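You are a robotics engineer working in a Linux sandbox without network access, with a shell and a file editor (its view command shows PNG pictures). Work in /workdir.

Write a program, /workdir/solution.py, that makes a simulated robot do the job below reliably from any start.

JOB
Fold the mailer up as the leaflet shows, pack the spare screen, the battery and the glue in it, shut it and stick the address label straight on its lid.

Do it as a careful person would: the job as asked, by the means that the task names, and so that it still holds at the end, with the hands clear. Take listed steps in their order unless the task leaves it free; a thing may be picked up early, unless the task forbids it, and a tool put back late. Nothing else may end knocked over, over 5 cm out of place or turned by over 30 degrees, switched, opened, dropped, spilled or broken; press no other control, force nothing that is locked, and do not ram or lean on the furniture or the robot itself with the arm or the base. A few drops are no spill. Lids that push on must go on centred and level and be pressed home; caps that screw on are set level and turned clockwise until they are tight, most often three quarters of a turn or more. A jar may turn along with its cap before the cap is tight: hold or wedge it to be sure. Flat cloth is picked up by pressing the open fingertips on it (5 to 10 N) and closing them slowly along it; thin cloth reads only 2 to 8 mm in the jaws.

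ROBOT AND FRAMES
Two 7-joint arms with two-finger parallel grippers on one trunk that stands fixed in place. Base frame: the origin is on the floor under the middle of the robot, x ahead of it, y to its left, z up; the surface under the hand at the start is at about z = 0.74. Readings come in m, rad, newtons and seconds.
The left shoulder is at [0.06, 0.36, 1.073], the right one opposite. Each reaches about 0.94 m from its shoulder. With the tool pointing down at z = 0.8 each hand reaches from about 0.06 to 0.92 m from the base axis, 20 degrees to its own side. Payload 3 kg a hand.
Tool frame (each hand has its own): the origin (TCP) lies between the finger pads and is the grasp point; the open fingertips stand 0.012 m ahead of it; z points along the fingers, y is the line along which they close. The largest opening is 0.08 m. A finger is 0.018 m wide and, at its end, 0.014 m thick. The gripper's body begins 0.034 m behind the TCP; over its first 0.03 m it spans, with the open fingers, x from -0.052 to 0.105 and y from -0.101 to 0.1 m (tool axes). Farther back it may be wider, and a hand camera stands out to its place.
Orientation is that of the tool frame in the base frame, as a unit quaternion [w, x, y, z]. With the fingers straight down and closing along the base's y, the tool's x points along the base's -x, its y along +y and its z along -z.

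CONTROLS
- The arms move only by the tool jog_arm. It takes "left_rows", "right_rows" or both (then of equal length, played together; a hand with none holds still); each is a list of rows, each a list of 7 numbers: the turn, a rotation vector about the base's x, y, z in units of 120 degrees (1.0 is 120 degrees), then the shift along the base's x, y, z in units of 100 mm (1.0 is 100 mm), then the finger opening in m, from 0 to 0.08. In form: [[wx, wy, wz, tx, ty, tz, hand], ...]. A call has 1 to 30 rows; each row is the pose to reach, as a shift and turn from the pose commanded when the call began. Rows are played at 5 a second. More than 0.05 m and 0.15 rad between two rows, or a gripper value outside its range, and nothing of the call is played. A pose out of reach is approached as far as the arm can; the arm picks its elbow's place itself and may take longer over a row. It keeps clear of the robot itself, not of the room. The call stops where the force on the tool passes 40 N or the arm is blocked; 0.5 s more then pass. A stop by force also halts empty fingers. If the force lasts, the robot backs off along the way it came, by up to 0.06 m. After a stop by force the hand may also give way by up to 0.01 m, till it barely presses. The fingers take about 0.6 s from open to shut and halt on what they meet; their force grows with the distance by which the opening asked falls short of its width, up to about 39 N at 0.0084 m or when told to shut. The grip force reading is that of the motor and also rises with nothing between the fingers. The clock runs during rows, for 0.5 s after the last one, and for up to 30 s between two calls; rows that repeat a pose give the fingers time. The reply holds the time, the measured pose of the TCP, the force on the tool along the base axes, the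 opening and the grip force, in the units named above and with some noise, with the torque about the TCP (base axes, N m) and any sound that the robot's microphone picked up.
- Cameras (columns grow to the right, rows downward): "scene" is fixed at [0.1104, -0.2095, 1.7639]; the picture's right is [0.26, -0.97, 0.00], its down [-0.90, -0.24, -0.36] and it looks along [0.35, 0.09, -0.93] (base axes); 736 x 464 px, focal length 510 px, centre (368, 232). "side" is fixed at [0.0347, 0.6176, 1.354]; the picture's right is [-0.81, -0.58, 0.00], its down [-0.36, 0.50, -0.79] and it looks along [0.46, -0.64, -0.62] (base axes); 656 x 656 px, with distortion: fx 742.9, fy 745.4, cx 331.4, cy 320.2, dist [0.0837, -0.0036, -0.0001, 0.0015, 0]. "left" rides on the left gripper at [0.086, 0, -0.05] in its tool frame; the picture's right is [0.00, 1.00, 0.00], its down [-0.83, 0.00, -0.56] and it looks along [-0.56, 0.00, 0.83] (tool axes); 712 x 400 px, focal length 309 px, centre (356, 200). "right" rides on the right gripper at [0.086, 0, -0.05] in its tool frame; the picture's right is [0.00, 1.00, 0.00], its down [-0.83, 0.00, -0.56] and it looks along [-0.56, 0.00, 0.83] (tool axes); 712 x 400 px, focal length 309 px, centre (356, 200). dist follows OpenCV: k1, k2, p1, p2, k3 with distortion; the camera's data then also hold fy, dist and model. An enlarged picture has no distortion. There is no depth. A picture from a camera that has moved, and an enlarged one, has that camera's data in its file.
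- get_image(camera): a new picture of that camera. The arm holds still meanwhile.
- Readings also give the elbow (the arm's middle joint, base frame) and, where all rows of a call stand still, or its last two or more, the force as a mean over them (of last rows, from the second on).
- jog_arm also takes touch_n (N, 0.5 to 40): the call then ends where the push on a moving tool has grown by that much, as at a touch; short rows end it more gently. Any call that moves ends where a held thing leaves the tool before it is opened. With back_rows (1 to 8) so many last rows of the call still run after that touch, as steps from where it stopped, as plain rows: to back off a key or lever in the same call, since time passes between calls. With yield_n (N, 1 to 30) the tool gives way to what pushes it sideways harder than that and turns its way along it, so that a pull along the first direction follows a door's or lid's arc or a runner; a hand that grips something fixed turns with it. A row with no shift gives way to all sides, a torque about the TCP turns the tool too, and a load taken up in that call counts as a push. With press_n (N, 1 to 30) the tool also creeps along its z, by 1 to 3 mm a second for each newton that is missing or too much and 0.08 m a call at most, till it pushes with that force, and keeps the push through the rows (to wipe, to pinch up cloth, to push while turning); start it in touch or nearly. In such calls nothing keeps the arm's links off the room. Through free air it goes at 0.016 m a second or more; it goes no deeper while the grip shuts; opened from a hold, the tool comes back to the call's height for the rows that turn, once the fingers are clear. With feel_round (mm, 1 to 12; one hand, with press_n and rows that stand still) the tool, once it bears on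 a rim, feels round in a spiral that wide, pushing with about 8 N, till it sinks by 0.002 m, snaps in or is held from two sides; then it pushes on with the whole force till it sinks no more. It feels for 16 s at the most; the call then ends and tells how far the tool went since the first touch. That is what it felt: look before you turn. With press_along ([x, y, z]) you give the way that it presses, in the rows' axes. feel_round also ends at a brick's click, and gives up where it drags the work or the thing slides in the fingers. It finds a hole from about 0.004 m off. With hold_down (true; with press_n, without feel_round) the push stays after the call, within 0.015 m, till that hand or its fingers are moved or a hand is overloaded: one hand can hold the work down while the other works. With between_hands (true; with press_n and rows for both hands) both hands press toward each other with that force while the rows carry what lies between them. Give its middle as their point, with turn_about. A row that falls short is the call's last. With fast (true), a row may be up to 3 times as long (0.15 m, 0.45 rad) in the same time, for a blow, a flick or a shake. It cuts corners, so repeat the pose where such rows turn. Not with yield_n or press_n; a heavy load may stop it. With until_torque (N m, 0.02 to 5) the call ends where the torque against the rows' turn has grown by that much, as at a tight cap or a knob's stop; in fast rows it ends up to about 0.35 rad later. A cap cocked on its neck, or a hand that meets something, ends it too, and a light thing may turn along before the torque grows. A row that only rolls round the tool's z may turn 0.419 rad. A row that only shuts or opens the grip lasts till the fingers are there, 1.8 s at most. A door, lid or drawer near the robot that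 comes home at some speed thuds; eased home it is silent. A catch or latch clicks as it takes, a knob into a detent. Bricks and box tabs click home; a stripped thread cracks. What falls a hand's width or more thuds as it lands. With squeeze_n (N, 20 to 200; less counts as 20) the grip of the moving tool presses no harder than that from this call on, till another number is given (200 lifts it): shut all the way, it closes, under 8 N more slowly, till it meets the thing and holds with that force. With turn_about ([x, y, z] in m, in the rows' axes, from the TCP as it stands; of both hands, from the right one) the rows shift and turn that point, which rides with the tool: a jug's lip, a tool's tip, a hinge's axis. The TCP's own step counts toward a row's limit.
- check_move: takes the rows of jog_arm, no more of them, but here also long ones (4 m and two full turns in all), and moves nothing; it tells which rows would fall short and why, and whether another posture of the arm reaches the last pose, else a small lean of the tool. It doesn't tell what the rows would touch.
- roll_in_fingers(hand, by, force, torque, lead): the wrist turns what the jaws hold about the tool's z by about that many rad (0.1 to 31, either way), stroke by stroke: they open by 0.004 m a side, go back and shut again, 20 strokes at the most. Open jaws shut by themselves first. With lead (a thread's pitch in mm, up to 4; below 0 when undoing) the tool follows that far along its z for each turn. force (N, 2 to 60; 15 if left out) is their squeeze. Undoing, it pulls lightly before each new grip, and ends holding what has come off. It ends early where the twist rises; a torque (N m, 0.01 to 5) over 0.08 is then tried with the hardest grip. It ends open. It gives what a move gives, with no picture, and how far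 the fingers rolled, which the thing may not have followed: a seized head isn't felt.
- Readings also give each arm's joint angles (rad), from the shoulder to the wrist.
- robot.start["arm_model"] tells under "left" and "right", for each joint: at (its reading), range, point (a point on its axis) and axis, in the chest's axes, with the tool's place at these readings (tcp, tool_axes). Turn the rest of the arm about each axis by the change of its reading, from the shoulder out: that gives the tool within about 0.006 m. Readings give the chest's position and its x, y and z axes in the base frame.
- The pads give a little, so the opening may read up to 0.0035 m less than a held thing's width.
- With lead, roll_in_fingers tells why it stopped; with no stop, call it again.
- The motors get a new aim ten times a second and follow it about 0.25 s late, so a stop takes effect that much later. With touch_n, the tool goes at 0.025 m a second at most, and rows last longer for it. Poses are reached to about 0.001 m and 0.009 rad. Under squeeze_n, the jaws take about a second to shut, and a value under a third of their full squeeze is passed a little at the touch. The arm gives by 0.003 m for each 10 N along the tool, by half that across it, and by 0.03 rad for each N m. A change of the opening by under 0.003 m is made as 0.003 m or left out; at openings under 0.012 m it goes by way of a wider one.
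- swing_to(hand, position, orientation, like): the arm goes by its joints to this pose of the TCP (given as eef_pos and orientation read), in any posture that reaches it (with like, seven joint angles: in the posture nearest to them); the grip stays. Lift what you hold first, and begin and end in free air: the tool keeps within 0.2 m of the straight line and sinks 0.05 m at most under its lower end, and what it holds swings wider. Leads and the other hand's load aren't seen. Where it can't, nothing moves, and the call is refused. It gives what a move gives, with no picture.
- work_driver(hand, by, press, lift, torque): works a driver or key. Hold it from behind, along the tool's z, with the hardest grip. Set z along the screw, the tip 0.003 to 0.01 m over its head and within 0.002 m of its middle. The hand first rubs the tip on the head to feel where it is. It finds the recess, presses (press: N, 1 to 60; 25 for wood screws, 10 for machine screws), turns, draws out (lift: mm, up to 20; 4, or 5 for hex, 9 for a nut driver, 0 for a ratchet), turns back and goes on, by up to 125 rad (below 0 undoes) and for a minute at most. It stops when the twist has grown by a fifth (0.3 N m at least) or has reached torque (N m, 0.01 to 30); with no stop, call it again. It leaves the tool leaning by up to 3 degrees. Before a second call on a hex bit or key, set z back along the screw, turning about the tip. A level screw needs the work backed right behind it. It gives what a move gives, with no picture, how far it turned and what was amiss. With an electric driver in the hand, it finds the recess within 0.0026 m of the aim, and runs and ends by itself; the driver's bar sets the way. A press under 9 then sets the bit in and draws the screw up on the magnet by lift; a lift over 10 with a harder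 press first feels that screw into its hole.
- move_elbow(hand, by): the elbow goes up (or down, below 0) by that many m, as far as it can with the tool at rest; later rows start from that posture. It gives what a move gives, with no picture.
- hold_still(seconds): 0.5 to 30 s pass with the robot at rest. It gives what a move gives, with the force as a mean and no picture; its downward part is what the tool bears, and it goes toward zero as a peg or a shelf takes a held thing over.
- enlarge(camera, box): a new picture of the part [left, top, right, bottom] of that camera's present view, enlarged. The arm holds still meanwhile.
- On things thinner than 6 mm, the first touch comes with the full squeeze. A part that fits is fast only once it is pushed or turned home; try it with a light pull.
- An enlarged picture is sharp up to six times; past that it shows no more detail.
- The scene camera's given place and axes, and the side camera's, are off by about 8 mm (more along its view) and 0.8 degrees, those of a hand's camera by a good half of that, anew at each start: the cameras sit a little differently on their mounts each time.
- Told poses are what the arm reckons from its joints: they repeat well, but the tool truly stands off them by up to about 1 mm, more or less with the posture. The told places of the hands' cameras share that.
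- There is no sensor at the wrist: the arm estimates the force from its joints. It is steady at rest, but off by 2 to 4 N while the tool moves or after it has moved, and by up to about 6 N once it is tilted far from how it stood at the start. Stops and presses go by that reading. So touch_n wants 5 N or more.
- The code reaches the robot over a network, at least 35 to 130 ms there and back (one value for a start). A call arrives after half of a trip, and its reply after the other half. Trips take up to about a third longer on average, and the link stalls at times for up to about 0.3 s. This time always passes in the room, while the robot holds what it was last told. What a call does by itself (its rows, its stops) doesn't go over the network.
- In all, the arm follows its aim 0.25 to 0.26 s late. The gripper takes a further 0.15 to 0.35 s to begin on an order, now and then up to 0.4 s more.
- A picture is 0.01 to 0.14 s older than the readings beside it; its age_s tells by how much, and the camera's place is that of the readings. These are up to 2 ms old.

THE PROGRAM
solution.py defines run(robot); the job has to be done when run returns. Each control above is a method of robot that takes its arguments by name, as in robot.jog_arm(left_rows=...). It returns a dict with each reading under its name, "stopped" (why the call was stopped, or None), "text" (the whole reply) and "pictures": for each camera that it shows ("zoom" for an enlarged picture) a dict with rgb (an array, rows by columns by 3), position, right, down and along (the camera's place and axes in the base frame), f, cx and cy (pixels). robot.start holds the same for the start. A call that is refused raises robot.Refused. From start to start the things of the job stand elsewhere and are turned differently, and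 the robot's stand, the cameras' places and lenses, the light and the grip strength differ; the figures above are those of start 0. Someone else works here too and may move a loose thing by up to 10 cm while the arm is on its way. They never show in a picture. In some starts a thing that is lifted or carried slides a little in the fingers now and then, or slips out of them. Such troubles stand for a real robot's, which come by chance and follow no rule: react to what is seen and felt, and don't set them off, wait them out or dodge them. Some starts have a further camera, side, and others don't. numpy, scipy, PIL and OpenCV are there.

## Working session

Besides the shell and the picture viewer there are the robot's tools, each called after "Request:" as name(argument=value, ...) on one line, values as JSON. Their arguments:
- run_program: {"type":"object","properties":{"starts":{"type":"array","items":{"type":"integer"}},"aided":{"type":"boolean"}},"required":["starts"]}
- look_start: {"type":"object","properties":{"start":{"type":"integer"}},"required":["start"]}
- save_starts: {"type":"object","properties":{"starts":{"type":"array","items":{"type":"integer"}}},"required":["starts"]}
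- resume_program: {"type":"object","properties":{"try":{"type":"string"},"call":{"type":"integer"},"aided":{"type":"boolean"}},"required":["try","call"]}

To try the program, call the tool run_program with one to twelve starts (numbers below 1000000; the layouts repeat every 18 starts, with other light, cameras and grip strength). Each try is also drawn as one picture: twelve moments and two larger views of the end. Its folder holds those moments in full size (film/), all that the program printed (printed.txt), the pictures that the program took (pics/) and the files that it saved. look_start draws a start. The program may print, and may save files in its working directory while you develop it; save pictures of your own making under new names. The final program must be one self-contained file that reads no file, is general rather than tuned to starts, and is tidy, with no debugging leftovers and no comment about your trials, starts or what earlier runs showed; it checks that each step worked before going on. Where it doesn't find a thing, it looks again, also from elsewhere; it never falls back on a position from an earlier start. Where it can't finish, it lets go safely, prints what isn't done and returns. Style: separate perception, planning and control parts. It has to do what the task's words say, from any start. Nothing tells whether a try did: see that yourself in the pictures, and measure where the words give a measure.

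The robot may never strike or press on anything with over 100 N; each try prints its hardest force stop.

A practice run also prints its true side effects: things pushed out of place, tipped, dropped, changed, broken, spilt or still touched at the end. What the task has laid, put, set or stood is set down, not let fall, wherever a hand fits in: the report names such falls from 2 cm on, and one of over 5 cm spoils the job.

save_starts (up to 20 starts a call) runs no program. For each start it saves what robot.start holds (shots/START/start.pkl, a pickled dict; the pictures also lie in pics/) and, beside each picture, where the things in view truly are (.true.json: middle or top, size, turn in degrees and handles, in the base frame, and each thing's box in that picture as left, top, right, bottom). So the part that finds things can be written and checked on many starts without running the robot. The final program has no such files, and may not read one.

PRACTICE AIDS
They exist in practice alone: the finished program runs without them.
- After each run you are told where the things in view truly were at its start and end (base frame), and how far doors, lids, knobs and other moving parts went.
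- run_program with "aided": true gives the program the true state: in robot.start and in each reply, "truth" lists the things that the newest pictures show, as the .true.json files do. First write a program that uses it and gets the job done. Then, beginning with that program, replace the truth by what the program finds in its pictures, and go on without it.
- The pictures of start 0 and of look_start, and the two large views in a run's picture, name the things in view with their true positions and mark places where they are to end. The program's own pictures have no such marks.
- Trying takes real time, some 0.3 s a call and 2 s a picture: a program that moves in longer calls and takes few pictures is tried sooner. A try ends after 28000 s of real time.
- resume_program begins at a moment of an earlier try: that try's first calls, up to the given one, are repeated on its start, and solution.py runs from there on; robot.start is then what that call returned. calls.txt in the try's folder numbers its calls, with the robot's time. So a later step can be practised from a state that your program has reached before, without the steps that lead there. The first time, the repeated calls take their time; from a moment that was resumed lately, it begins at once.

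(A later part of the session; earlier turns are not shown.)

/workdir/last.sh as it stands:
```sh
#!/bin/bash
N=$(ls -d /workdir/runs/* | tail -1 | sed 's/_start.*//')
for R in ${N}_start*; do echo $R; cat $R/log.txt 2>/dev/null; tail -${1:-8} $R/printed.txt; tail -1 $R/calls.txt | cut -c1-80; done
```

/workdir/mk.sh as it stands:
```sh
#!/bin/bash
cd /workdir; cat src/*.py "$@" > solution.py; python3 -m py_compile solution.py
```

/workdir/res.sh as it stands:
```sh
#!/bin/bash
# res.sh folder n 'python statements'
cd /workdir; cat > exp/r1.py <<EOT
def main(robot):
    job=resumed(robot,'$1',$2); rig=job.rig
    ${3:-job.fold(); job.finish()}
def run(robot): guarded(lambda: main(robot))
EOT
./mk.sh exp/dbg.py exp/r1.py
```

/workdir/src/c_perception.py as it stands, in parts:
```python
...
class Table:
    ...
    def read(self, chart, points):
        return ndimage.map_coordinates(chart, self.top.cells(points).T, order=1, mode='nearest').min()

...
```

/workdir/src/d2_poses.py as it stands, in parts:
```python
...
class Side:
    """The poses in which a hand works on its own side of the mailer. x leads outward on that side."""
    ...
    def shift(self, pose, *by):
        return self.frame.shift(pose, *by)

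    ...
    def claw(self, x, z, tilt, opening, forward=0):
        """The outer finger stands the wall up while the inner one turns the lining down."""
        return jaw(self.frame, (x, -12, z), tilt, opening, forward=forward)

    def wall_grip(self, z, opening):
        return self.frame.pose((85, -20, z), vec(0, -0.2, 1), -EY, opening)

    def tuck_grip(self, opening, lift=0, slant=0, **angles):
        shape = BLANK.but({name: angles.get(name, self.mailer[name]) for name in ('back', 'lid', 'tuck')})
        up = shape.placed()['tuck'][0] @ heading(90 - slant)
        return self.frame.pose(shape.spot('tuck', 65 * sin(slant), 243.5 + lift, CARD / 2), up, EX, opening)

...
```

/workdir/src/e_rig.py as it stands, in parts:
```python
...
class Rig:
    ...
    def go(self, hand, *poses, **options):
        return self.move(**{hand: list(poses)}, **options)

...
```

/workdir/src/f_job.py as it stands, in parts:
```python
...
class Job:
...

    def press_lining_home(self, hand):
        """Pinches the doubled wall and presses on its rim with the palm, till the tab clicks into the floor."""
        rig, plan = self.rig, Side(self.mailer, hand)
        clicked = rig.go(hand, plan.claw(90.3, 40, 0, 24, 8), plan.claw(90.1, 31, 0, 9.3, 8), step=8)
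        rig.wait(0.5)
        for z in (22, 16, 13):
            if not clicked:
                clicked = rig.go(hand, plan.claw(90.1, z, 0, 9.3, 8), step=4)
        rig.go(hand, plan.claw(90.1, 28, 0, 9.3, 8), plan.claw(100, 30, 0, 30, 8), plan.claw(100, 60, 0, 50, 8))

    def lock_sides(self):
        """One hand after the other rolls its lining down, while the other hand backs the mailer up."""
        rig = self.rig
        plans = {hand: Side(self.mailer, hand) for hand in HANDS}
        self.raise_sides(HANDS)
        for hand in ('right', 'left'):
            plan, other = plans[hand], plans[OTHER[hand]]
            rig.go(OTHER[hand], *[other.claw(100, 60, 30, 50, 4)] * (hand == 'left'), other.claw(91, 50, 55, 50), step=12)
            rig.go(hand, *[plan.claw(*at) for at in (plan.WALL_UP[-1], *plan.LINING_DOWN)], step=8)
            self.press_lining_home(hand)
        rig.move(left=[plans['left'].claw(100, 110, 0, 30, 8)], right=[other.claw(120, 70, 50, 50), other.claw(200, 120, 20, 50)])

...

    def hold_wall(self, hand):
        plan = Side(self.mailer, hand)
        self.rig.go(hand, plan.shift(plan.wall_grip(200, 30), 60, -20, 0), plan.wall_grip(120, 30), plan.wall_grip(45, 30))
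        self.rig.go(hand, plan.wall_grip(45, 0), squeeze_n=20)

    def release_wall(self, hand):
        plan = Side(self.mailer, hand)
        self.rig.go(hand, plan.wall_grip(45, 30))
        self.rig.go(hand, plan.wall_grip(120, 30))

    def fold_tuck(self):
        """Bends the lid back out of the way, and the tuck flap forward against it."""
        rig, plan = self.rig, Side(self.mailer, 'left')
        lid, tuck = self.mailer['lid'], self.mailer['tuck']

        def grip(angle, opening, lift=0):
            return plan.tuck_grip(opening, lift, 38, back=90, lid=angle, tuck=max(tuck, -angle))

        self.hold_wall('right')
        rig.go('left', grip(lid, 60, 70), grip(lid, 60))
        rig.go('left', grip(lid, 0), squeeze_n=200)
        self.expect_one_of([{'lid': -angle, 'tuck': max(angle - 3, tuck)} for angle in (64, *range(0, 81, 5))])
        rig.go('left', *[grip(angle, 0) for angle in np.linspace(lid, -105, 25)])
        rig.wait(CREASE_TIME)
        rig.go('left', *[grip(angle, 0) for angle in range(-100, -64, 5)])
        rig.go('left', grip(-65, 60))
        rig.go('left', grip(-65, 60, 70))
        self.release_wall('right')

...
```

```bash
cd /workdir && cat src/c_perception.py src/d1_layout.py
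```

```text
# ======================================================================================================
# Perception
# ======================================================================================================

def chroma(rgb):
    """How red against blue, how green against both and how bright each pixel is, in logarithms."""
    red, green, blue = np.log(cv2.GaussianBlur(rgb.astype(np.float32), (0, 0), 0.8) + 4).transpose(2, 0, 1)
    return np.dstack([red - blue, green - (red + blue) / 2, green])


def sample(image, pixels):
    flat = pixels.reshape(-1, pixels.shape[-2], 2).astype(np.float32)
    return cv2.remap(image.astype(np.float32), flat, None, cv2.INTER_LINEAR).reshape(pixels.shape[:-1])


def fill_hull(canvas, pixels):
    return cv2.fillConvexPoly(canvas, cv2.convexHull(np.round(pixels * 8).astype(np.int32)), 1, shift=3)


class Camera:
    """What is learnt of a camera: how it is turned and shifted on its mount, and how it shows the table."""

    def __init__(self):
        self.mount = np.zeros(6)
        self.table_colour = None


class View:
    """A hand's picture, with its pixels sorted by colour. Colours are judged against that of the table."""

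    def __init__(self, picture, camera, hand):
        self.camera, self.rgb = camera, picture['rgb']
        self.position = (np.array(picture['position']) - TABLE_TOP) * 1000
        self.axes = np.c_[picture['right'], picture['down'], picture['along']]
        self.focal, self.centre = picture['f'], vec(picture['cx'], picture['cy']) - 0.5
        colour = chroma(self.rgb)
        if camera.table_colour is None:
            camera.table_colour = self.commonest_colour(colour)
        red, green, bright = (colour - camera.table_colour).transpose(2, 0, 1)
        table = (red > -0.17) & (red < 0.13 + 0.3 * np.minimum(bright, 0)) & (abs(green) < 0.05)
        masks = {'table': table,
                 'card': (red > 0.5) & (red < 1.05) & (green > 0.015) & (bright > -1.2),
                 'orange': (red > 0.8) & (green < 0.015),
                 'blue': red < -0.19,
                 'white': (abs(red - 0.3) < 0.17) & (bright > 0.2),
                 'dark': (red > -0.1) & (red < 0.45) & (bright < -0.35) & ~table}
        self.clear = self.cover(fingers(hand)) == 0
        self.masks = {name: mask & self.clear for name, mask in masks.items()}
        self.warmth = self.rgb[..., 0] - np.exp(camera.table_colour[0]) * self.rgb[..., 2]
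        self.evidence = cv2.resize(self.masks['card'].astype(np.float32) - self.masks['table'], None, fx=0.5, fy=0.5,
                                   interpolation=cv2.INTER_AREA)

    def contrast(self, colour):
        """A level that falls at the edge of a thing of that colour, and what lies inside and outside that edge."""
        masks = self.masks
        if colour == 'paper':
            return self.rgb[..., 2], masks['white'], ~masks['white'] & self.clear
        inside = masks['card'] if colour == 'card' else ~masks['table'] & ~masks['card'] & self.clear
        return self.warmth * (-1 if colour == 'blue' else 1), inside, masks['table']

    def commonest_colour(self, colour):
        grid = np.array(list(itertools.product(np.arange(400, 750, 8), np.arange(-550, 550, 8), [0])))
        pixels = np.round(self.project(grid)).astype(int)
        pixels = pixels[self.within(pixels)]
        seen = colour[pixels[:, 1], pixels[:, 0]]
        counts, bins = np.histogram(seen[:, 0], np.arange(-1.2, 0.1, 0.04))
        peak = bins[np.convolve(counts, [1, 2, 3, 2, 1], 'same').argmax()] + 0.02
        return np.median(seen[abs(seen[:, 0] - peak) < 0.15], axis=0)

    def project(self, points):
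        mount = self.camera.mount
        local = ((points - self.position) @ self.axes - mount[3:]) @ turn(mount[:3])
        return self.centre + self.focal * local[..., :2] / np.maximum(local[..., 2:], 10)

    def within(self, pixels, margin=0):
        return ((pixels >= margin) & (pixels <= vec(*self.rgb.shape[1::-1]) - 1 - margin)).all(axis=-1)

    def cover(self, solids, scale=1.0):
        """The pixels that convex solids cover."""
        canvas = np.zeros([int(n * scale) for n in self.rgb.shape[:2]], np.uint8)
        for corners in solids:
            fill_hull(canvas, (self.project(corners) + 0.5) * scale - 0.5)
        return canvas


class TopView:
    """The views laid over one another, as seen from straight above on a level plane."""
    CELL = 3.0
    CORNER = vec(100, -850)
    SHAPE = (320, 570)

    def __init__(self, views, height=0.0):
        self.points = np.dstack([*(np.indices(self.SHAPE) * self.CELL + self.CORNER[:, None, None]),
                                 np.full(self.SHAPE, height)])
        self.views = [(view, view.project(self.points)) for view in views]

    def seen(self, colour):
        """1 where any view shows that colour."""
        return np.max([sample(view.masks[colour], pixels) for view, pixels in self.views], axis=0)

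    def cells(self, points):
        return (np.asarray(points)[..., :2] - self.CORNER) / self.CELL

    def draw(self, thing, canvas, cells):
        for corners in thing.solids():
            fill_hull(canvas, cells(corners)[:, ::-1])
        return canvas

    def match(self, parts, inside, around, yaws, allowed=None):
        """The place at which a shape covers the most of `inside` and has the most of `around` round it."""
        reach = max(norm(corner) for part in parts.values() for corner in part.corners)
        half = int(reach / self.CELL) + 7
        best = (-np.inf, None)
        for yaw in yaws:
            shape = self.draw(Thing(parts, dict(x=0, y=0, yaw=yaw)), np.zeros((2 * half + 1,) * 2, np.uint8),
                              lambda points: points[:, :2] / self.CELL + half)
            distance = ndimage.distance_transform_edt(1 - shape)
            ring = (distance > 1.5) & (distance < 5)
            score = sum(cv2.filter2D(image, -1, (kernel / kernel.sum()).astype(np.float32), borderType=0)
                        for image, kernel in ((inside, shape), (around, ring))) / 2
            if allowed is not None:
                score[~allowed] = -np.inf
            cell = np.unravel_index(score.argmax(), score.shape)
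            if score[cell] > best[0]:
                best = (score[cell], Thing(parts, dict(zip(('x', 'y', 'yaw'), (*self.points[cell][:2], yaw)))))
        return best


class Edges:
    """Points on the outline of a thing in a view, and where the picture has its edge near each of them."""

    def __init__(self, thing, view, colour, reach):
        self.view = view
        places = thing.placed()
        names = np.concatenate([[name] * len(part.edge) for name, part in thing.parts.items()] * 2)
        local = np.vstack([part.edge for part in thing.parts.values()] * 2)
        rise = np.concatenate([[part.height] * len(part.edge) for part in thing.parts.values()] * 2)[:, None] * EZ
        tangent = np.vstack([part.tangent * way for way in (1, -1) for part in thing.parts.values()])
        self.names = names
        low, high, ahead = (self.pixels(places, points) for points in (local, local + rise, local + tangent))
        normal = (ahead - low) @ np.array([[0, -1], [1, 0]])
        normal /= np.linalg.norm(normal, axis=1, keepdims=True) + 1e-9
        upper = ((high - low) * normal).sum(axis=1, keepdims=True) > 0
        local, pixels = local + rise * upper, np.where(upper, high, low)
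        covered = sample(view.cover(thing.solids(), 2.0), (self.across(pixels, normal, vec(1.3, 2.5, 4)) + 0.25) * 2)
        keep = (covered.max(axis=1) < 0.4) & view.within(pixels, 4)
        self.expected = int(keep.sum())
        offset, found = self.search(pixels[keep], normal[keep], colour, reach) if self.expected else ([], [])
        keep = np.flatnonzero(keep)[found]
        self.names, self.local, self.normal = names[keep], local[keep], normal[keep]
        self.target = pixels[keep] + normal[keep] * np.array(offset)[found, None]

    def pixels(self, places, local):
        points = np.zeros_like(local)
        for name, (axes, origin) in places.items():
            mine = self.names == name
            points[mine] = local[mine] @ axes.T + origin
        return self.view.project(points)

    @staticmethod
    def across(pixels, normal, offsets):
        return pixels[:, None] + normal[:, None] * offsets[:, None]

    def search(self, pixels, normal, colour, reach):
        """Finds, along each normal, the step from the thing's colour to that of its ground."""
        offsets = np.arange(-reach - 3, reach + 3.1, 0.5)
        line = self.across(pixels, normal, offsets)
        level, inner, outer = (sample(image, line) for image in self.view.contrast(colour))
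        fall = (level[:, 4:-8] - level[:, 8:-4]) * (inner[:, :-12] + inner[:, 3:-9] > 0.9) * (outer[:, 12:] > 0.5)
        best = (fall / (1 + (offsets[6:-6] / reach) ** 2)).argmax(axis=1)
        rows = np.arange(len(best))
        window = level[rows[:, None], best[:, None] + np.arange(13)]
        slope = np.maximum(window[:, :-1] - window[:, 1:], 0) ** 2 + 1e-9
        offset = offsets[best] + 0.25 + 0.5 * (slope @ np.arange(12)) / slope.sum(axis=1)
        return offset, fall[rows, best] > 4

    def misfit(self, places):
        return ((self.pixels(places, self.local) - self.target) * self.normal).sum(axis=1)


def refine(thing, views, doubt, colour='card', cameras=(), reaches=(10, 6, 3, 3)):
    """Fits the outline of a thing to the views.

    doubt names the unknowns of the thing and tells how far off each may be. The mounts of the given cameras
    are fitted along with them. Returns the thing and the share of its outline that the pictures bear out.
    """
    keys = list(doubt)
    spread = vec(*doubt.values(), *[0.4, 0.4, 0.4, 4, 4, 4] * len(cameras))
    prior = vec(*[thing[key] for key in keys], *[0] * (6 * len(cameras)))
    values = np.concatenate([prior[:len(keys)], *[camera.mount for camera in cameras]])

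    def apply(values):
        for camera, mount in zip(cameras, values[len(keys):].reshape(-1, 6)):
            camera.mount = mount.copy()
        return thing.but(dict(zip(keys, values)))

    def misfit(values):
        places = apply(values).placed()
        return np.concatenate([found.misfit(places) for found in edges])

    for reach in reaches:
        edges = [Edges(apply(values), view, colour, reach) for view in views]
        error = misfit(values)
        slopes = np.array([(misfit(values + step) - error) / 0.01 for step in np.eye(len(values)) * 0.01]).T
        change = np.zeros(len(values))
        for _ in range(6):
            weights = 1 / (1 + ((error + slopes @ change) / (reach / 5)) ** 2) / (reach / 3) ** 2
            change = np.linalg.solve((slopes.T * weights) @ slopes + np.diag(spread ** -2),
                                     (prior - values) / spread ** 2 - (slopes.T * weights) @ error)
        values = values + change
    share = (abs(misfit(values)) < 1.5).sum() / max(1, sum(found.expected for found in edges))
    return apply(values), share


def find_blank(views):
    top = TopView(views, CARD)
    card, table = top.seen('card'), top.seen('table')
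    score, blank = top.match(PANELS, card - table, table - card, range(-180, 180, 4))
    return blank if score > 0.6 else None


def track(mailer, views, choices):
    """Finds the mailer again. Each of the choices lists the ways in which some of its creases may now stand."""
    unsure = {name for options in choices for option in options for name in option}

    def merit(guess):
        solids = guess.solids()
        return (sum((view.cover(solids, 0.5) * view.evidence).sum() for view in views)
                - 0.2 * sum(abs(guess[name] - mailer[name]) for name in unsure))

    best = mailer
    for steps in ((32, 16, 8, 4), (8, 4)):
        for step in steps:
            while True:
                near = max([best] + [best.but({key: best[key] + way * step * scale}) for way in (1, -1)
                                     for key, scale in (('x', 1), ('y', 1), ('yaw', 0.4))], key=merit)
                if near is best:
                    break
                best = near
        for options in choices:
            best = max([best, *map(best.but, options)], key=merit)
    doubt = {name: 4 if name in unsure else 1.5 for name, part in PANELS.items()
             if part.parent and (name in unsure or abs(best[name]) > 3)}
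    return refine(best, views, dict(doubt, x=10, y=10, yaw=3), reaches=(8, 5, 3, 3))


def find_item(name, views, near=None):
    """Finds one of the things to be packed, anywhere on the table or within 150 mm of a place."""
    length, width, height = ITEM_SIZES[name]
    colour, top = ITEM_COLOURS[name], TopView(views, height)
    own, table = top.seen(colour), top.seen('table')
    allowed = None if near is None else np.linalg.norm(top.points[..., :2] - near[:2], axis=2) < 150
    other = np.maximum(top.seen('card'), table * (1 - own / 2))
    score, item = top.match(block(length, width, height), own - other, other - own, range(0, 180, 6), allowed)
    if score < 0.4:
        return None
    return refine(item, views, dict(x=6, y=6, yaw=5), colour, reaches=(6, 4, 3))[0]


def find_label(views):
    """Finds the label on its feeder. Its free end points along the -y of its frame."""
    top = TopView(views, FEEDER_HEIGHT)
    white, dark, table = top.seen('white'), top.seen('dark'), top.seen('table')
    allowed = ndimage.uniform_filter(table, 80) > 0.4
    score, label = top.match(LABEL, white - table, dark - white, range(0, 180, 6), allowed)
    if score < 0.4:
        return None

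    def darkness_behind(guess):
        points = guess.frame.point([(x, y, 0) for x in range(-45, 46, 9) for y in range(52, 90, 6)])
        return sample(dark - table, top.cells(points)[None, :, ::-1]).mean()

    label = max((label.but({'z': FEEDER_HEIGHT, 'yaw': label['yaw'] - half}) for half in (0, 180)), key=darkness_behind)
    return refine(label, views, dict(x=6, y=6, yaw=5), 'paper', reaches=(6, 4, 3))[0]


class Table:
    """The front and left edges of the table, and the fixed things that stand on it."""

    def __init__(self, views, loose, feeder):
        self.top = top = TopView(views)
        covered = self.distance_from(loose) < 15
        bare = ndimage.binary_opening(top.seen('table') > 0.5, iterations=2)
        patches, _ = ndimage.label(bare | covered)
        bare &= patches == np.bincount(patches[patches > 0]).argmax()
        x, y = top.points[..., 0], top.points[..., 1]
        front = self.edge(x, y, bare & (abs(y) < 450), covered)
        left = self.edge(-y.T[::-1], x.T[::-1], (bare & (front > 20) & (front < 350)).T[::-1], covered.T[::-1])
        self.inward = np.minimum(front, left[::-1].T)
        blocked = ndimage.binary_opening((self.inward > 15) & ~bare & ~covered, iterations=4)
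        self.free = self.signed_distance(blocked | (self.distance_from([feeder]) < 0))

    @staticmethod
    def edge(depth, along, bare, covered):
        """How far each cell lies behind the line at which the bare table begins, going down the columns."""
        columns = np.flatnonzero(bare.any(axis=0))
        first = bare[:, columns].argmax(axis=0)
        plain = ~covered[np.maximum(first - 3, 0), columns]
        cells = first[plain], columns[plain]
        slope, offset = stats.siegelslopes(depth[cells], along[cells])
        return depth - offset - slope * along

    def signed_distance(self, mask):
        return (ndimage.distance_transform_edt(~mask) - ndimage.distance_transform_edt(mask)) * self.top.CELL

    def distance_from(self, things):
        """A chart of the distance from the things."""
        canvas = np.zeros(self.top.SHAPE, np.uint8)
        for thing in things:
            self.top.draw(thing, canvas, self.top.cells)
        return self.signed_distance(canvas > 0)

    def read(self, chart, points):
        return ndimage.map_coordinates(chart, self.top.cells(points).T, order=1, mode='nearest').min()

    def room(self, points):
        """The least distance of the points from a fixed thing."""
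        return self.read(self.free, points)

    def support(self, points):
        """The least distance by which the points lie inside the table's edge."""
        return self.read(self.inward, points)


# ======================================================================================================
# Planning: where to work
# ======================================================================================================

SHOULDERS = {'left': vec(60, 360, 333), 'right': vec(60, -360, 333)}
OUTWARD = {'left': EY, 'right': -EY}
HAND_OUTLINE = np.array([(0, 103, 0), (0, -103, 0), (20, 60, 0), (20, -60, 0), (-20, 60, 0), (-20, -60, 0),
                         (105, 22, 0), (105, -22, 0), (-55, 22, 0), (-55, -22, 0)])


def area(*rectangles):
    return {str(bounds): Part(rectangle(*bounds), 0) for bounds in rectangles}


# The front and back walls are raised with the blank lying crosswise, so that each hand has one end of it on its
# own side; the rest is done with the front wall toward the robot. These areas hold the blank and the hands.
CROSSWISE_AREA = area((-230, 230, -55, 55), (-135, 135, -240, 270), (-60, 110, 270, 370))
SQUARE_AREA = area((-375, 375, -45, 30), (-290, 290, -110, 110), (-220, 220, 0, 190), (-130, 130, 0, 280))


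def reach_margin(hand, pose):
    """How far the wrist is from being too near the shoulder or too far from it."""
    span = norm(pose.tip - 219 * pose.axes[:, 2] - SHOULDERS[hand])
    return min(span - 315, 775 - span)


def hand_room(table, pose):
    return table.room(pose.tip + HAND_OUTLINE @ pose.axes.T)


def work_places(table):
    """The two places of the mailer, as the areas that the work takes up there."""
    def best(parts, yaw, footing, wish):
        turned = Thing(parts, dict(x=0, y=0, yaw=yaw))
        outline, footing = turned.outline(), turned.frame.point([footing])

        def cost(place):
            place = vec(*place, 0)
            return (10 * max(0, 20 - table.room(outline + place)) + 20 * max(0, -table.support(footing + place))
                    + norm(place - wish))

        x, y = min(itertools.product(range(390, 680, 10), range(-120, 220, 10)), key=cost)
        return turned.but(dict(x=x, y=y))

    return best(CROSSWISE_AREA, 0, (-195, 0, 0), vec(470, -30, 0)), best(SQUARE_AREA, -90, (0, -75, 0), vec(470, 20, 0))


def offset_from(mailer, place):
    """How far the mailer is from a place; a degree counts as 3 mm."""
    return max(norm(mailer.frame.origin - place.frame.origin), 3 * abs(wrap(mailer['yaw'] - place['yaw'])))


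def plan_route(mailer, place, table):
    """Frames that lead to a place: a shift to where there is room to turn, the turn and another shift."""
    start, goal = mailer.frame, place.frame
    outline = start.local(mailer.outline())[::2]
    change = wrap(goal.yaw - start.yaw)

    def route(via, change):
        stops = [vec(*start.origin[:2], start.yaw), vec(*via, start.yaw), vec(*via, start.yaw + change),
                 vec(*goal.origin[:2], start.yaw + change)]
        return [start] + [Frame(*values) for a, b in zip(stops, stops[1:])
                          for values in np.linspace(a, b, int(norm((b - a) * (1, 1, 3)) / 15) + 2)[1:]]

    def cost(frames):
        crowding = sum(max(0, 20 - table.room(frame.point(outline))) for frame in frames)
        overhang = sum(max(0, 60 - table.support(frame.point([(0, 30, 0)]))) for frame in frames)
        return crowding + overhang + 3 * len(frames)

    vias = [start.origin[:2]] + [goal.origin[:2] + (x, y) for x in range(-120, 91, 30) for y in range(-90, 151, 30)]
    return min((route(via, change) for via in vias), key=cost)


# The flat blank is carried between two closed hands, each with its fingertips in an inside corner of the outline.
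CORNER_PAIRS = [((130 * s, 50.5), (-130 * s, -50.5)) for s in (1, -1)] + [((73 * s, 208.5), (-130 * s, -50.5)) for s in (1, -1)]


def corner_pose(frame, corner, camera, z=1.7, gap=0.7):
    half = vec(9, 13.3) if camera[0] else vec(13.3, 9)
    return frame.pose((*(corner + np.sign(corner) * (half + gap)), z), EZ, camera, 0)


def plan_corner_grip(route, table):
    """The corner and the camera's side for each hand that last for the longest part of the route, and its length."""
    def margins(hand, corner, camera, other):
        for frame in route:
            pose = corner_pose(frame, corner, camera)
            apart = unit(frame.point((*corner, 0)) - frame.point((*other, 0)))
            yield min(reach_margin(hand, pose), hand_room(table, pose) - 5, table.support([pose.tip]) - 15,
                      (apart @ OUTWARD[hand] - cos(52)) * 300, (pose.axes[:, 0] @ OUTWARD[hand] - cos(100)) * 300)

    options = {(hand, corner, other, tuple(camera)): np.minimum.accumulate(list(margins(hand, corner, camera, other)))
               for pair in CORNER_PAIRS for corner, other in (pair, pair[::-1]) for hand in HANDS
               for camera in (EX, EY, -EX, -EY)}
    grips = [(left, right) for left in options for right in options
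             if (left[0], right[0]) == HANDS and left[1:3] == right[2:0:-1]]
    for slack in (0, 10, 25, 50):
        def merit(grip):
            margin = np.minimum(options[grip[0]], options[grip[1]])
            return (margin > -slack).sum(), np.minimum(margin, 40).mean()

        grip = max(grips, key=merit)
        if merit(grip)[0] >= min(5, len(route)):
            return {hand: (corner, vec(*camera)) for hand, corner, _, camera in grip}, merit(grip)[0]
    raise Trouble('no way to get hold of the blank')


def finger_spots(item, offset=0):
    return item.frame.point([(offset + x, y, 0) for x in (-10, 10) for y in (-58, -42, 42, 58)])


def plan_parking(item, others, busy, table):
    """A place for an item that is clear of the busy areas and from which it can be taken again."""
    chart, neighbours = table.distance_from(busy), table.distance_from(others)
    gripped = np.vstack([other.frame.point([(x, y, 0) for x in range(-60, 61, 20) for y in (-58, 58)]) for other in others])

    def cost(place):
        outline, frame = place.outline(), place.frame
        pose = frame.pose((0, 0, 10), EZ, EX, 0)
        spots = np.vstack([finger_spots(place, offset) for offset in (-50, 0, 50)])
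        margins = (table.read(chart, outline) - 20, table.support(outline) - 12, table.room(outline) - 50,
                   reach_margin('left', pose) - 25, table.read(neighbours, np.vstack([outline, spots])) - 8,
                   np.linalg.norm(gripped[:, None] - outline, axis=2).min() - 10)
        return -20 * sum(min(0, margin) for margin in margins) + norm(frame.origin - item.frame.origin) / 4 - place['y']

    return min((item.but(dict(x=x, y=y, yaw=yaw)) for x in range(300, 821, 20) for y in range(200, 661, 20)
                for yaw in (0, 90)), key=cost)
```

```bash
cd /workdir && cat exp/dbg.py; cat exp/r1.py; ls runs | tail -12; ls dev exp; cat lds.py
```

```text
# ---------------- development only
import builtins, pickle, time, sys
np.set_printoptions(precision=0, suppress=True, linewidth=200)
_log=open('log.txt','w',buffering=1)
def log(*a): builtins.print(*a,file=_log)
_NAMES={'front wall':'front','back wall':'back','lid':'lid','tuck flap':'tuck'}
for _s in HANDS:
    for _a,_b in (('front ear','front ear'),('back ear','back ear'),('outer wall','wall'),('wall top','rim'),('inner wall','lining'),('lid wing','wing')): _NAMES[f'{_s} {_a}']=f'{_s} {_b}'
def short(n): return {'front':'F','back':'B','lid':'LID','tuck':'T'}.get(n) or n[0].upper()+{'front ear':'fe','back ear':'be','wall':'ow','rim':'top','lining':'iw','wing':'wing'}[n.split(' ',1)[1]]
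def arm_balls(model,q,side):
    R=np.eye(3); t=np.zeros(3); P=[]; Ax=[]
    for p,a,d in zip(np.array(model['point']),np.array(model['axis']),np.array(q)-model['at']):
        P.append(R@p+t); Ax.append(R@a); Rj=turn(a,np.degrees(d)); t=t+R@(p-Rj@p); R=R@Rj
    tcp=R@np.array(model['tcp'])+t; up=unit(P[6]-tcp); w=P[5]; f=Ax[4]*np.sign(Ax[4]@(P[3]-w)); s=-Ax[5]*side
    caps={'elbow':(P[3]-Ax[3]*0.06,P[3]+Ax[3]*0.06,0.06),'fore':(w+f*0.36,w+f*0.2,0.06),'blade':(w+f*0.2+s*0.06,w+s*0.085,0.042),'l6':(w+s*0.05,w-s*0.0,0.055),'l7':(tcp+up*0.11,tcp+up*0.25,0.047)}
    out={k:(np.linspace(a,b,9),r) for k,(a,b,r) in caps.items()}
    y=R@np.array(model['tool_axes'])[1]; out['hand']=(np.linspace(tcp+up*0.07-y*0.075,tcp+up*0.07+y*0.075,9),0.03)
    return out
class Spy:
    """counts calls, keeps the newest truth, notes forces, joint limits and the gap between the arms"""
    def __init__(s,robot,n=0):
        s.robot=robot; s.start=robot.start; s.Refused=robot.Refused; s.n=n; s.T={}; s.fresh={}; s.fmax=0; s.gap=(999,''); s.lim=(9,''); s.last=robot.start
        s.arms=robot.start.get('arm_model') or pickle.load(open('/workdir/shots/0/start.pkl','rb'))['arm_model']
    def __getattr__(s,name):
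        def call(**k):
            r=getattr(s.robot,name)(**k); s.n+=1
            for t in r.get('truth',[]): s.T[t['name']]=t; s.fresh[t['name']]=s.n
            if r.get('stopped'): log(f'  #{s.n} STOP',r['stopped'][:130])
            if name!='check_move' and 'out of reach' in r['text']: log(f'  #{s.n}',[l[:200] for l in r['text'].split('\n') if 'reach' in l])
            for l in r['text'].split('\n'):
                if 'heard' in l: log(f'  #{s.n}',l[:80])
            if 'left_eef_pos' in r:
                s.last=r; s.fmax=max(s.fmax,*[norm(r[h+'_contact_force']) for h in HANDS])
                a,b=(arm_balls(s.arms[h],r[h+'_joint angles'],g) for h,g in (('left',1),('right',-1)))
                s.gap=min(s.gap,*[(round(1000*(np.linalg.norm(A[:,None]-B,axis=2).min()-ra-rb)),f'{i}/{j}#{s.n}') for i,(A,ra) in a.items() for j,(B,rb) in b.items()])
                for h in HANDS:
                    q=np.array(r[h+'_joint angles']); lo,hi=np.array(s.arms[h]['range']).T; m=np.minimum(q-lo,hi-q); s.lim=min(s.lim,(round(float(m.min()),2),f'{h[0]}q{m.argmin()+1}#{s.n}'))
            if TRACE and name in('jog_arm','hold_still'): log(f'    #{s.n}',*[f'{h[0]}F{np.array(r[h+"_contact_force"])}o{r[h+"_opening"]*1000:.0f}' for h in HANDS],s.angles(s.n))
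            return r
        return call
    def true(s,since): return {_NAMES[n[7:]]:t['now'] for n,t in s.T.items() if 'now' in t and s.fresh[n]>=since}
    def angles(s,since): return ' '.join(f'{short(k)}={v:.0f}' for k,v in s.true(since).items() if abs(v)>1.5)
TRACE=False
_look=Job.look; _track=track; _shares=[]
def track(*a,**k):
    r=_track(*a,**k); _shares.append(r[1]); return r
def look(self,*a,**k):
    choices=list(self.unsure); unsure={n for o in choices for d in o for n in d}; before=self.mailer; _look(self,*a,**k); spy=self.rig.robot; m=self.mailer; T=spy.true(spy.n-4); t=spy.T.get('mailer')
    s=f"#{spy.n} look {m['x']:.0f},{m['y']:.0f},{wrap(m['yaw']):.0f} s{_shares[-1]:.2f}"
    if t and spy.fresh['mailer']>=spy.n-4: s+=f" err {m['x']-t['centre'][0]*1000:.0f},{m['y']-t['centre'][1]*1000:.0f},{wrap(m['yaw']-t['yaw']):.0f}"+(f" tilt{t['tilt']}" if t['tilt'] else '')
    s+=' '+' '.join(f'{short(k)}={m[k]:.0f}'+(f'({T[k]:.0f})' if k in T else '') for k in PANELS if k in m and (k in unsure or (k in T and abs(T[k]-m[k])>5)))
    s+=f' |F{spy.fmax:.0f}'+(f' gap{spy.gap}' if spy.gap[0]<30 else '')+(f' lim{spy.lim}' if spy.lim[0]<0.15 else ''); spy.fmax=0; spy.gap=(999,''); spy.lim=(9,'')
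    log(s); self.saved[spy.n]=pickle.dumps({k:v for k,v in self.__dict__.items() if k in('mailer','label','crosswise','square','items','packed','locked','cameras','stage')})
    open(f'state{spy.n}.pkl','wb').write(self.saved[spy.n]); pickle.dump((before,choices,T,t),open(f'truth{spy.n}.pkl','wb'))
Job.look=look; Job.saved={}
def _announce(name):
    f=getattr(Job,name)
    def g(self,*a,**k):
        log(f'#{self.rig.robot.n} {name}',*[x for x in a if isinstance(x,(str,int))]); return f(self,*a,**k)
    setattr(Job,name,g)
for _n in list(Job.__dict__):
    if _n.split('_')[0] in('crease','straighten','raise','carry','fold','lock','set','bend','pack','shut','stick','press','peel'): _announce(_n)
_survey=Job.survey
def survey(self):
    _survey(self); T=self.rig.robot.T
    e=lambda b,n,p: vec(b['x']-T[n]['centre'][0]*1000,b['y']-T[n]['centre'][1]*1000,wrap(b['yaw']-T[n]['yaw'],p)) if n in T else ''
    log('survey',e(self.mailer,'mailer',360),*[e(i,n,180) for n,i in self.items.items()],e(self.label,'address label',360),'places',*[(p['x'],p['y'],round(self.table.room(p.outline()))) for p in (self.crosswise,self.square)])
    t=self.table; np.savez_compressed('table.npz',free=t.free.astype('f2'),inward=t.inward.astype('f2'))
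Job.survey=survey
import types
_m=sys.modules.setdefault('jobmod',types.ModuleType('jobmod'))
for _c in (Thing,Part,Camera): _c.__module__='jobmod'; setattr(_m,_c.__name__,_c)
_run=run
def run(robot): guarded(lambda: _run(Spy(robot)))
RESUME=None
def resumed(robot,folder,n):
    import glob
    folder=glob.glob(f'/workdir/runs/{folder}')[0]
    job=Job(Spy(robot,n)); job.__dict__.update(pickle.load(open(f'{folder}/state{n}.pkl','rb')))
    t=job.table=Table.__new__(Table); t.top=TopView([]); d=np.load(f'{folder}/table.npz'); t.free,t.inward=d['free'].astype(float),d['inward'].astype(float)
    np.savez_compressed('table.npz',**d)
    return job
def tell(job,tag=''):
    rig=job.rig; spy=rig.robot; f=job.mailer.frame; t=spy.T['mailer']
    log(f'#{spy.n}',tag,*[f'{h[0]}e{f.local(rig.measured(h).tip)-f.local(rig.aim[h].tip)}F{f.axes.T@rig.force(h)}o{rig.measured(h).opening:.1f}g{rig.reply[h+"_gripper_force"]:.0f}' for h in HANDS if norm(rig.force(h))>5.5],
        f"box{f.local(np.array(t['centre'])*1000-(0,0,740))}y{wrap(t['yaw']-f.yaw):.0f}t{t['tilt']}",spy.angles(spy.n),f'gap{spy.gap}' if spy.gap[0]<40 else ''); spy.gap=(999,'')
def guarded(f):
    try: f()
    except Trouble as e: log('TROUBLE',e)
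def traced(job):
    move=job.rig.move
    def m(*a,**k):
        try: return move(*a,**k)
        finally: tell(job,' '.join(f'{h[0]}{job.mailer.frame.side(h).local(k[h][-1].tip)}' for h in HANDS if h in k))
    job.rig.move=m
def q(rig,tag=''): log(tag,*[f"{h[0]}{np.round(np.array(rig.joints(h))*100)}" for h in HANDS])
def probe(job,hand='left'):
    rig=job.rig; f=job.mailer.frame.side(hand); p=rig.aim[hand]
    Rig.move(rig,**{hand:[p.moved(EZ*max(0,120-p.tip[2])),f.pose((30,-90,110),vec(0.2,-0.3,1),-EY,30)]}); tell(job,'probe')
def main(robot):
    job=resumed(robot,'113_start14',145); rig=job.rig
    job.fold()
def run(robot): guarded(lambda: main(robot))
106_start14
107_start14
108_start14
109_start14
110_start14
111_start14
112_start14
113_start14
114_start14
115_start14
116_start14
117_start14
dev:
e1.py
e10.py
e11.py
e12.py
e13.py
e14.py
e15.py
e16.py
e17.py
e18.py
e2.py
e3.py
e4.py
e5.py
e6.py
e7.py
e8.py
e9.py
lib0.py
model.py
w1.py
w10.py
w11.py
w12.py
w13.py
w14.py
w2.py
w3.py
w4.py
w5.py
w6.py
w7.py
w8.py
w9.py
x1.py
x2.py
x3.py
x4.py
x5.py
y0.py
y1.py
y2.py
z1.py
z2.py
z3.py
z4.py
z5.py
z6.py
z7.py
z8.py
z9.py

exp:
dbg.py
dbg0.py
r1.py
slide.py
survey.py
t1.py
import sys,os,pickle,glob,types
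cwd=os.getcwd(); os.chdir('/tmp/w')
src=''.join(open(f).read() for f in sorted(glob.glob('/workdir/src/*.py')))+open('/workdir/exp/dbg.py').read()
exec(compile(src,'all','exec'),globals()); os.chdir(cwd)
```

```bash
cd /workdir && python3 - <<'E'
import re
p='src/f_job.py'; s=open(p).read()
a=s.index("    def press_lining_home"); b=s.index("    def lock_sides")
s=s[:a]+'''    def press_lining_home(self, hand):
        """Pinches the doubled wall and presses on its rim with the palm, till the tab clicks into the floor."""
        rig, plan = self.rig, Side(self.mailer, hand)
        clicked = rig.go(hand, plan.pinch(40, 24), plan.pinch(31, 6), plan.pinch(22, 6), step=8)
        for _ in range(5):
            rig.go(hand, plan.pinch(22, 9))
            clicked |= rig.go(hand, plan.pinch(17, 9), plan.pinch(14, 9), step=3)
            if clicked:
                break
            rig.go(hand, plan.pinch(22, 9))
            rig.go(hand, plan.pinch(22, 4))
        rig.go(hand, plan.pinch(28, 9), plan.claw(100, 30, 0, 30, 8), plan.claw(100, 60, 0, 50, 8))

'''+s[b:]
open(p,'w').write(s)
p='src/d2_poses.py'; s=open(p).read()
s=s.replace('''    def wall_grip(self''','''    def pinch(self, z, opening):
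        return self.claw(85 + opening / 2, z, 0, opening, 8)

    def wall_grip(self''')
open(p,'w').write(s)
E
./res.sh 114_start14 204 "traced(job); job.lock_sides(); job.look()"
```

```text
(no output)
```

Request:
resume_program(try="114_start14", call=204, aided=true)

```text
start 14: the program ran to its end; ended at 545 s after 30 calls; force stops 0; side effects: none; picture: runs/118_start14/film.png
truly, at the start (base frame, m): mailer middle [0.449, 0.106, 0.741], turned -86.0 degrees; spare screen middle [0.583, 0.398, 0.748], turned -55.0 degrees; mailer inside top [0.453, 0.106, 0.743], turned -86.0 degrees; battery middle [0.48, 0.523, 0.748], turned -6.0 degrees; glue middle [0.7, 0.265, 0.749], turned -145.0 degrees; address label middle [0.588, -0.326, 0.815], turned -82.0 degrees; mailer left inner wall middle [0.435, 0.297, 0.741], turned to -0.0 degrees (shut 90.0, open 0.0); label feeder middle [0.628, -0.32, 0.777], turned -82.0 degrees; mailer right lid wing middle [0.616, 0.017, 0.741], turned to 0.0 degrees (shut 90.0, open 0.0); mailer left wall top middle [0.437, 0.262, 0.741], turned to -0.0 degrees (shut 90.0, open 0.0); mailer right back ear middle [0.536, 0.005, 0.741], turned to 0.0 degrees (shut 90.0, open 0.0); mailer left outer wall middle [0.44, 0.226, 0.741], turned to -0.0 degrees (shut 90.0, open 0.0); mailer right inner wall middle [0.463, -0.086, 0.741], turned to -0.0 degrees (shut 90.0, open 0.0); mailer left back ear middle [0.521, 0.217, 0.741], turned to 0.0 degrees (shut 90.0, open 0.0); mailer right wall top middle [0.46, -0.051, 0.741], turned to -0.0 degrees (shut 90.0, open 0.0); mailer right outer wall middle [0.457, -0.015, 0.741], turned to -0.0 degrees (shut 90.0, open 0.0)
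truly, at the end (base frame, m): mailer middle [0.454, 0.041, 0.741], turned -89.0 degrees; spare screen middle [0.58, 0.66, 0.748], turned 0.0 degrees; mailer inside top [0.458, 0.041, 0.743], turned -89.0 degrees; battery middle [0.48, 0.523, 0.748], turned -6.0 degrees; glue middle [0.442, 0.66, 0.749], turned 0.0 degrees; address label middle [0.588, -0.326, 0.815], turned -82.0 degrees; mailer right lid wing middle [0.505, -0.059, 0.853], turned to 0.0 degrees (shut 90.0, open 0.0); mailer tuck flap middle [0.497, 0.042, 0.929], turned to 14.2 degrees (shut 90.0, open 0.0); mailer left lid wing middle [0.502, 0.142, 0.853], turned to 0.4 degrees (shut 90.0, open 0.0); mailer left wall top middle [0.453, 0.126, 0.807], turned to 90.0 degrees (shut 90.0, open 0.0); mailer lid middle [0.504, 0.042, 0.854], turned to 0.6 degrees (shut 90.0, open 0.0); mailer right wall top middle [0.455, -0.044, 0.807], turned to 87.4 degrees (shut 90.0, open 0.0); mailer left front ear middle [0.425, 0.126, 0.773], turned to 89.4 degrees (shut 90.0, open 0.0); mailer left outer wall middle [0.453, 0.13, 0.774], turned to 89.6 degrees (shut 90.0, open 0.0); mailer left inner wall middle [0.453, 0.122, 0.775], turned to 89.4 degrees (shut 90.0, open 0.0); mailer left back ear middle [0.481, 0.127, 0.773], turned to 89.4 degrees (shut 90.0, open 0.0)
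truly, parts that move: mailer left inner wall turns from 90 (shut) to 0 (open) degrees: -0 at the start, -0 to 125.1 on the way, 89.4 at the end; mailer right lid wing turns from 90 (shut) to 0 (open) degrees: 0 at the start, 0 to 0 on the way, 0 at the end; mailer left wall top turns from 90 (shut) to 0 (open) degrees: -0 at the start, -1.2 to 91.5 on the way, 90 at the end; mailer right back ear turns from 90 (shut) to 0 (open) degrees: 0 at the start, 0 to 89.9 on the way, 89.4 at the end; mailer left outer wall turns from 90 (shut) to 0 (open) degrees: -0 at the start, -0 to 90.5 on the way, 89.6 at the end; mailer right inner wall turns from 90 (shut) to 0 (open) degrees: -0 at the start, -0 to 122.2 on the way, 92 at the end; mailer left back ear turns from 90 (shut) to 0 (open) degrees: 0 at the start, 0 to 90 on the way, 89.4 at the end; mailer right wall top turns from 90 (shut) to 0 (open) degrees: -0 at the start, -1.2 to 89.3 on the way, 87.4 at the end
```

```bash
cd /workdir && ./last.sh 3
```

```text
/workdir/runs/118_start14
#205 lock_sides
#205 raise_sides
#206 l[238.  -3.   8.] r[238.  -3.   8.] box[ 0. -0.  1.]y0t0 Lfe=87 Rbe=89 Lbe=83 Liw=14 Riw=14 Rfe=90 
#207 l[ 74. -12.  65.] r[ 74. -12.  65.] box[ 1. -6.  1.]y0t0 Lfe=89 Rbe=90 Lbe=89 Liw=73 Ltop=7 Low=88 Riw=71 Rtop=7 Row=90 Rfe=90 
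#208 l[ 77. -12.  70.] box[ 1. -6.  1.]y0t0 Lfe=89 Rbe=90 Lbe=89 Liw=58 Ltop=5 Low=88 Riw=70 Rtop=7 Row=90 Rfe=90 
#209 r[ 72. -12.  51.] box[-1. -5.  1.]y0t0 Lfe=89 Rbe=89 Lbe=89 Liw=57 Ltop=4 Low=89 Riw=117 Rtop=9 Row=89 Rfe=90 
#209 press_lining_home right
#210 r[ 85. -12.  22.] re[1. 1. 6.]F[ 6.  2. 18.]o8.7g23 box[ 1. -5.  1.]y0t0 Lfe=89 Rbe=90 Lbe=89 Liw=59 Ltop=5 Low=87 Riw=120 Rtop=59 Row=90 Rfe=90 
#211 r[ 85. -12.  22.] box[ 2. -6.  1.]y0t0 Lfe=89 Rbe=90 Lbe=89 Liw=60 Ltop=5 Low=85 Riw=122 Rtop=56 Row=90 Rfe=90 
  #212 STOP stopped in row 2 (right hand): the held thing left the tool; the commanded pose is now the measured one
  #213 heard: click
#213 r[ 85. -12.  14.] re[ 1.  1. 10.]F[ 6.  1. 28.]o10.3g7 box[ 1. -5.  1.]y0t0 Lfe=89 Rbe=90 Lbe=89 Liw=59 Ltop=4 Low=86 Riw=91 Rtop=89 Row=90 Rfe=90 
#214 r[ 75. -12.  60.] box[ 2. -7.  1.]y0t0 Lfe=89 Rbe=89 Lbe=89 Liw=60 Ltop=5 Low=86 Riw=91 Rtop=88 Row=90 Rfe=89 
#215 r[ 77. -12.  70.] box[ 1. -6.  1.]y0t0 Lfe=89 Rbe=89 Lbe=89 Liw=60 Ltop=5 Low=86 Riw=92 Rtop=88 Row=90 Rfe=89 
#216 l[ 72. -12.  51.] box[ 1. -6.  1.]y0t0 Lfe=89 Rbe=89 Lbe=89 Liw=118 Ltop=10 Low=87 Riw=92 Rtop=88 Row=90 Rfe=89 
#216 press_lining_home left
#217 l[ 85. -12.  22.] le[-3.  0.  6.]F[-6.  0. 20.]o11.4g18 box[-4. -6.  1.]y0t0 Lfe=90 Rbe=89 Lbe=90 Liw=125 Ltop=50 Low=90 Riw=92 Rtop=88 Row=90 Rfe=89 
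  #218 STOP stopped in row 1 (left hand): the held thing left the tool; the commanded pose is now the measured one
#219 l[ 85. -12.  22.] le[-2.  1.  5.]F[-7. -2. 15.]o10.3g5 box[-3. -5.  1.]y0t0 Lfe=90 Rbe=89 Lbe=90 Liw=120 Ltop=58 Low=90 Riw=92 Rtop=88 Row=90 Rfe=89 
#220 l[ 85. -12.  14.] le[-2.  1. 12.]F[-6. -7. 38.]o10.6g10 box[-3. -5.  2.]y0t0 Lfe=90 Rbe=89 Lbe=90 Liw=108 Ltop=70 Low=90 Riw=92 Rtop=88 Row=90 Rfe=89 
#221 l[ 85. -12.  22.] le[-1.  1.  4.]F[-4. -1. 15.]o10.6g11 box[-2. -6.  2.]y0t0 Lfe=90 Rbe=89 Lbe=90 Liw=108 Ltop=70 Low=90 Riw=92 Rtop=88 Row=90 Rfe=89 
#222 l[ 85. -12.  22.] le[-1.  1.  4.]F[-5.  0. 12.]o9.1g19 box[-2. -6.  1.]y0t0 Lfe=90 Rbe=89 Lbe=90 Liw=110 Ltop=70 Low=90 Riw=92 Rtop=88 Row=90 Rfe=89 
#223 l[ 85. -12.  22.] le[-2.  0.  5.]F[-1. -2.  5.]o11.0g1 box[-3. -6.  1.]y0t0 Lfe=90 Rbe=89 Lbe=90 Liw=113 Ltop=64 Low=90 Riw=92 Rtop=88 Row=90 Rfe=89 
  #224 STOP stopped in row 2 (left hand): the held thing left the tool; the commanded pose is now the measured one
  #225 STOP stopped in row 2 (left hand): the held thing left the tool; the commanded pose is now the measured one
  #226 heard: click
#226 l[ 85. -12.  14.] le[-1.  1. 10.]F[-4. -5. 32.]o9.9g4 box[-1. -5.  2.]y0t1 Lfe=89 Rbe=89 Lbe=89 Liw=89 Ltop=92 Low=90 Riw=92 Rtop=87 Row=90 Rfe=89 
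#227 l[ 75. -12.  60.] box[-1. -5.  1.]y0t0 Lfe=89 Rbe=89 Lbe=89 Liw=89 Ltop=90 Low=90 Riw=92 Rtop=87 Row=90 Rfe=89 
#228 l[ 85. -12. 110.] r[177. -12. 129.] box[-1. -5.  1.]y0t0 T=14 Lfe=89 Lbe=89 Liw=89 Ltop=90 Low=90 Rtop=87 
#229 l[173. 138. 300.] r[173. -88. 300.] box[-1. -5.  1.]y0t0 T=14 Lbe=89 Ltop=90 Riw=92 Rtop=87 Row=90 Rfe=89 
#232 l[177. -82. 300.] r[177. 132. 300.] box[-1. -5.  1.]y0t0 T=14 Lfe=89 Lbe=89 Liw=89 Ltop=90 Low=90 Rtop=87 
#234 look 454,41,-89 s0.56 err 0,0,-0 Low=90(90) Ltop=90(90) Liw=90(89) Row=89(90) Rtop=90(87) Riw=90(92) |F39
234 545.4 s get_image
```

```bash
cd /workdir && ./res.sh 118_start14 234 "job.fold()"
```

```text
(no output)
```

Request:
resume_program(try="118_start14", call=234, aided=true)

```text
start 14: the program ran to its end; ended at 683 s after 46 calls; force stops 0; side effects: none; picture: runs/119_start14/film.png
truly, at the start (base frame, m): mailer middle [0.449, 0.106, 0.741], turned -86.0 degrees; spare screen middle [0.583, 0.398, 0.748], turned -55.0 degrees; mailer inside top [0.453, 0.106, 0.743], turned -86.0 degrees; battery middle [0.48, 0.523, 0.748], turned -6.0 degrees; glue middle [0.7, 0.265, 0.749], turned -145.0 degrees; address label middle [0.588, -0.326, 0.815], turned -82.0 degrees; mailer left inner wall middle [0.435, 0.297, 0.741], turned to -0.0 degrees (shut 90.0, open 0.0); label feeder middle [0.628, -0.32, 0.777], turned -82.0 degrees; mailer right lid wing middle [0.616, 0.017, 0.741], turned to 0.0 degrees (shut 90.0, open 0.0); mailer left wall top middle [0.437, 0.262, 0.741], turned to -0.0 degrees (shut 90.0, open 0.0); mailer right back ear middle [0.536, 0.005, 0.741], turned to 0.0 degrees (shut 90.0, open 0.0); mailer left outer wall middle [0.44, 0.226, 0.741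], turned to -0.0 degrees (shut 90.0, open 0.0); mailer right inner wall middle [0.463, -0.086, 0.741], turned to -0.0 degrees (shut 90.0, open 0.0); mailer left back ear middle [0.521, 0.217, 0.741], turned to 0.0 degrees (shut 90.0, open 0.0); mailer right wall top middle [0.46, -0.051, 0.741], turned to -0.0 degrees (shut 90.0, open 0.0); mailer right outer wall middle [0.457, -0.015, 0.741], turned to -0.0 degrees (shut 90.0, open 0.0)
truly, at the end (base frame, m): mailer middle [0.453, 0.042, 0.741], turned -89.0 degrees; spare screen middle [0.58, 0.66, 0.748], turned 0.0 degrees; mailer inside top [0.457, 0.042, 0.743], turned -89.0 degrees; battery middle [0.48, 0.523, 0.748], turned -6.0 degrees; glue middle [0.442, 0.66, 0.749], turned 0.0 degrees; address label middle [0.588, -0.326, 0.815], turned -82.0 degrees; mailer right lid wing middle [0.535, -0.033, 0.849], turned to 93.7 degrees (shut 90.0, open 0.0); mailer tuck flap middle [0.589, 0.044, 0.878], turned to 60.9 degrees (shut 90.0, open 0.0); mailer left wall top middle [0.452, 0.127, 0.807], turned to 85.5 degrees (shut 90.0, open 0.0); mailer left lid wing middle [0.533, 0.119, 0.849], turned to 92.5 degrees (shut 90.0, open 0.0); mailer lid middle [0.545, 0.043, 0.828], turned to -63.2 degrees (shut 90.0, open 0.0); mailer right wall top middle [0.454, -0.043, 0.807], turned to 81.7 degrees (shut 90.0, open 0.0); mailer left front ear middle [0.424, 0.127, 0.773], turned to 89.4 degrees (shut 90.0, open 0.0); mailer left outer wall middle [0.452, 0.131, 0.774], turned to 89.6 degrees (shut 90.0, open 0.0); mailer left inner wall middle [0.452, 0.123, 0.775], turned to 93.8 degrees (shut 90.0, open 0.0); mailer right back ear middle [0.482, -0.043, 0.773], turned to 89.4 degrees (shut 90.0, open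 0.0)
truly, parts that move: mailer left inner wall turns from 90 (shut) to 0 (open) degrees: -0 at the start, -0 to 125.1 on the way, 93.8 at the end; mailer right lid wing turns from 90 (shut) to 0 (open) degrees: 0 at the start, 0 to 157.4 on the way, 93.7 at the end; mailer left wall top turns from 90 (shut) to 0 (open) degrees: -0 at the start, -1.2 to 91.5 on the way, 85.5 at the end; mailer right back ear turns from 90 (shut) to 0 (open) degrees: 0 at the start, 0 to 89.9 on the way, 89.4 at the end; mailer left outer wall turns from 90 (shut) to 0 (open) degrees: -0 at the start, -0 to 90.5 on the way, 89.6 at the end; mailer right inner wall turns from 90 (shut) to 0 (open) degrees: -0 at the start, -0 to 122.2 on the way, 97.6 at the end; mailer left back ear turns from 90 (shut) to 0 (open) degrees: 0 at the start, 0 to 90 on the way, 89.4 at the end; mailer right wall top turns from 90 (shut) to 0 (open) degrees: -0 at the start, -1.2 to 89.3 on the way, 81.7 at the end
```

```bash
cd /workdir && ./last.sh 3
```

```text
/workdir/runs/119_start14
#235 fold
#235 fold_tuck
#252 look 454,41,-89 s0.54 err 1,0,-0 LID=-65(-63) T=60(61) Rbe=95(89) |F4
#252 fold_wing left
#266 look 454,42,-90 s0.53 err 1,0,-1 Lwing=95(93) Rtop=90(82) Riw=90(98) Rbe=95(89) |F4
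#266 fold_wing right
#280 look 454,42,-90 s0.53 err 1,0,-1 Rtop=90(82) Riw=90(98) Rbe=95(89) Rwing=97(94) |F4
280 683.1 s get_image
```

```bash
cd /workdir && python3 - <<'E'
p='src/f_job.py'; s=open(p).read()
a=s.index("    def hold_wall"); b=s.index("    def fold_tuck")
s=s[:a]+'''    def hold_wall(self, hand):
        """Straddles a side wall and rests the palm on its rim."""
        plan = Side(self.mailer, hand)
        self.rig.go(hand, plan.shift(plan.pinch(200, 24), 60, -20, 0), plan.pinch(110, 24), plan.pinch(30, 24))
        self.rig.go(hand, plan.pinch(18, 18), step=4)

    def release_wall(self, hand):
        plan = Side(self.mailer, hand)
        self.rig.go(hand, plan.pinch(30, 24), plan.pinch(120, 24))

'''+s[b:]
open(p,'w').write(s)
p='src/d2_poses.py'; s=open(p).read()
a=s.index("    def wall_grip"); b=s.index("    def tuck_grip")
s=s[:a]+s[b:]
open(p,'w').write(s)
E
./res.sh 118_start14 234 "job.fold(); traced(job); job.finish()"
```

```text
(no output)
```

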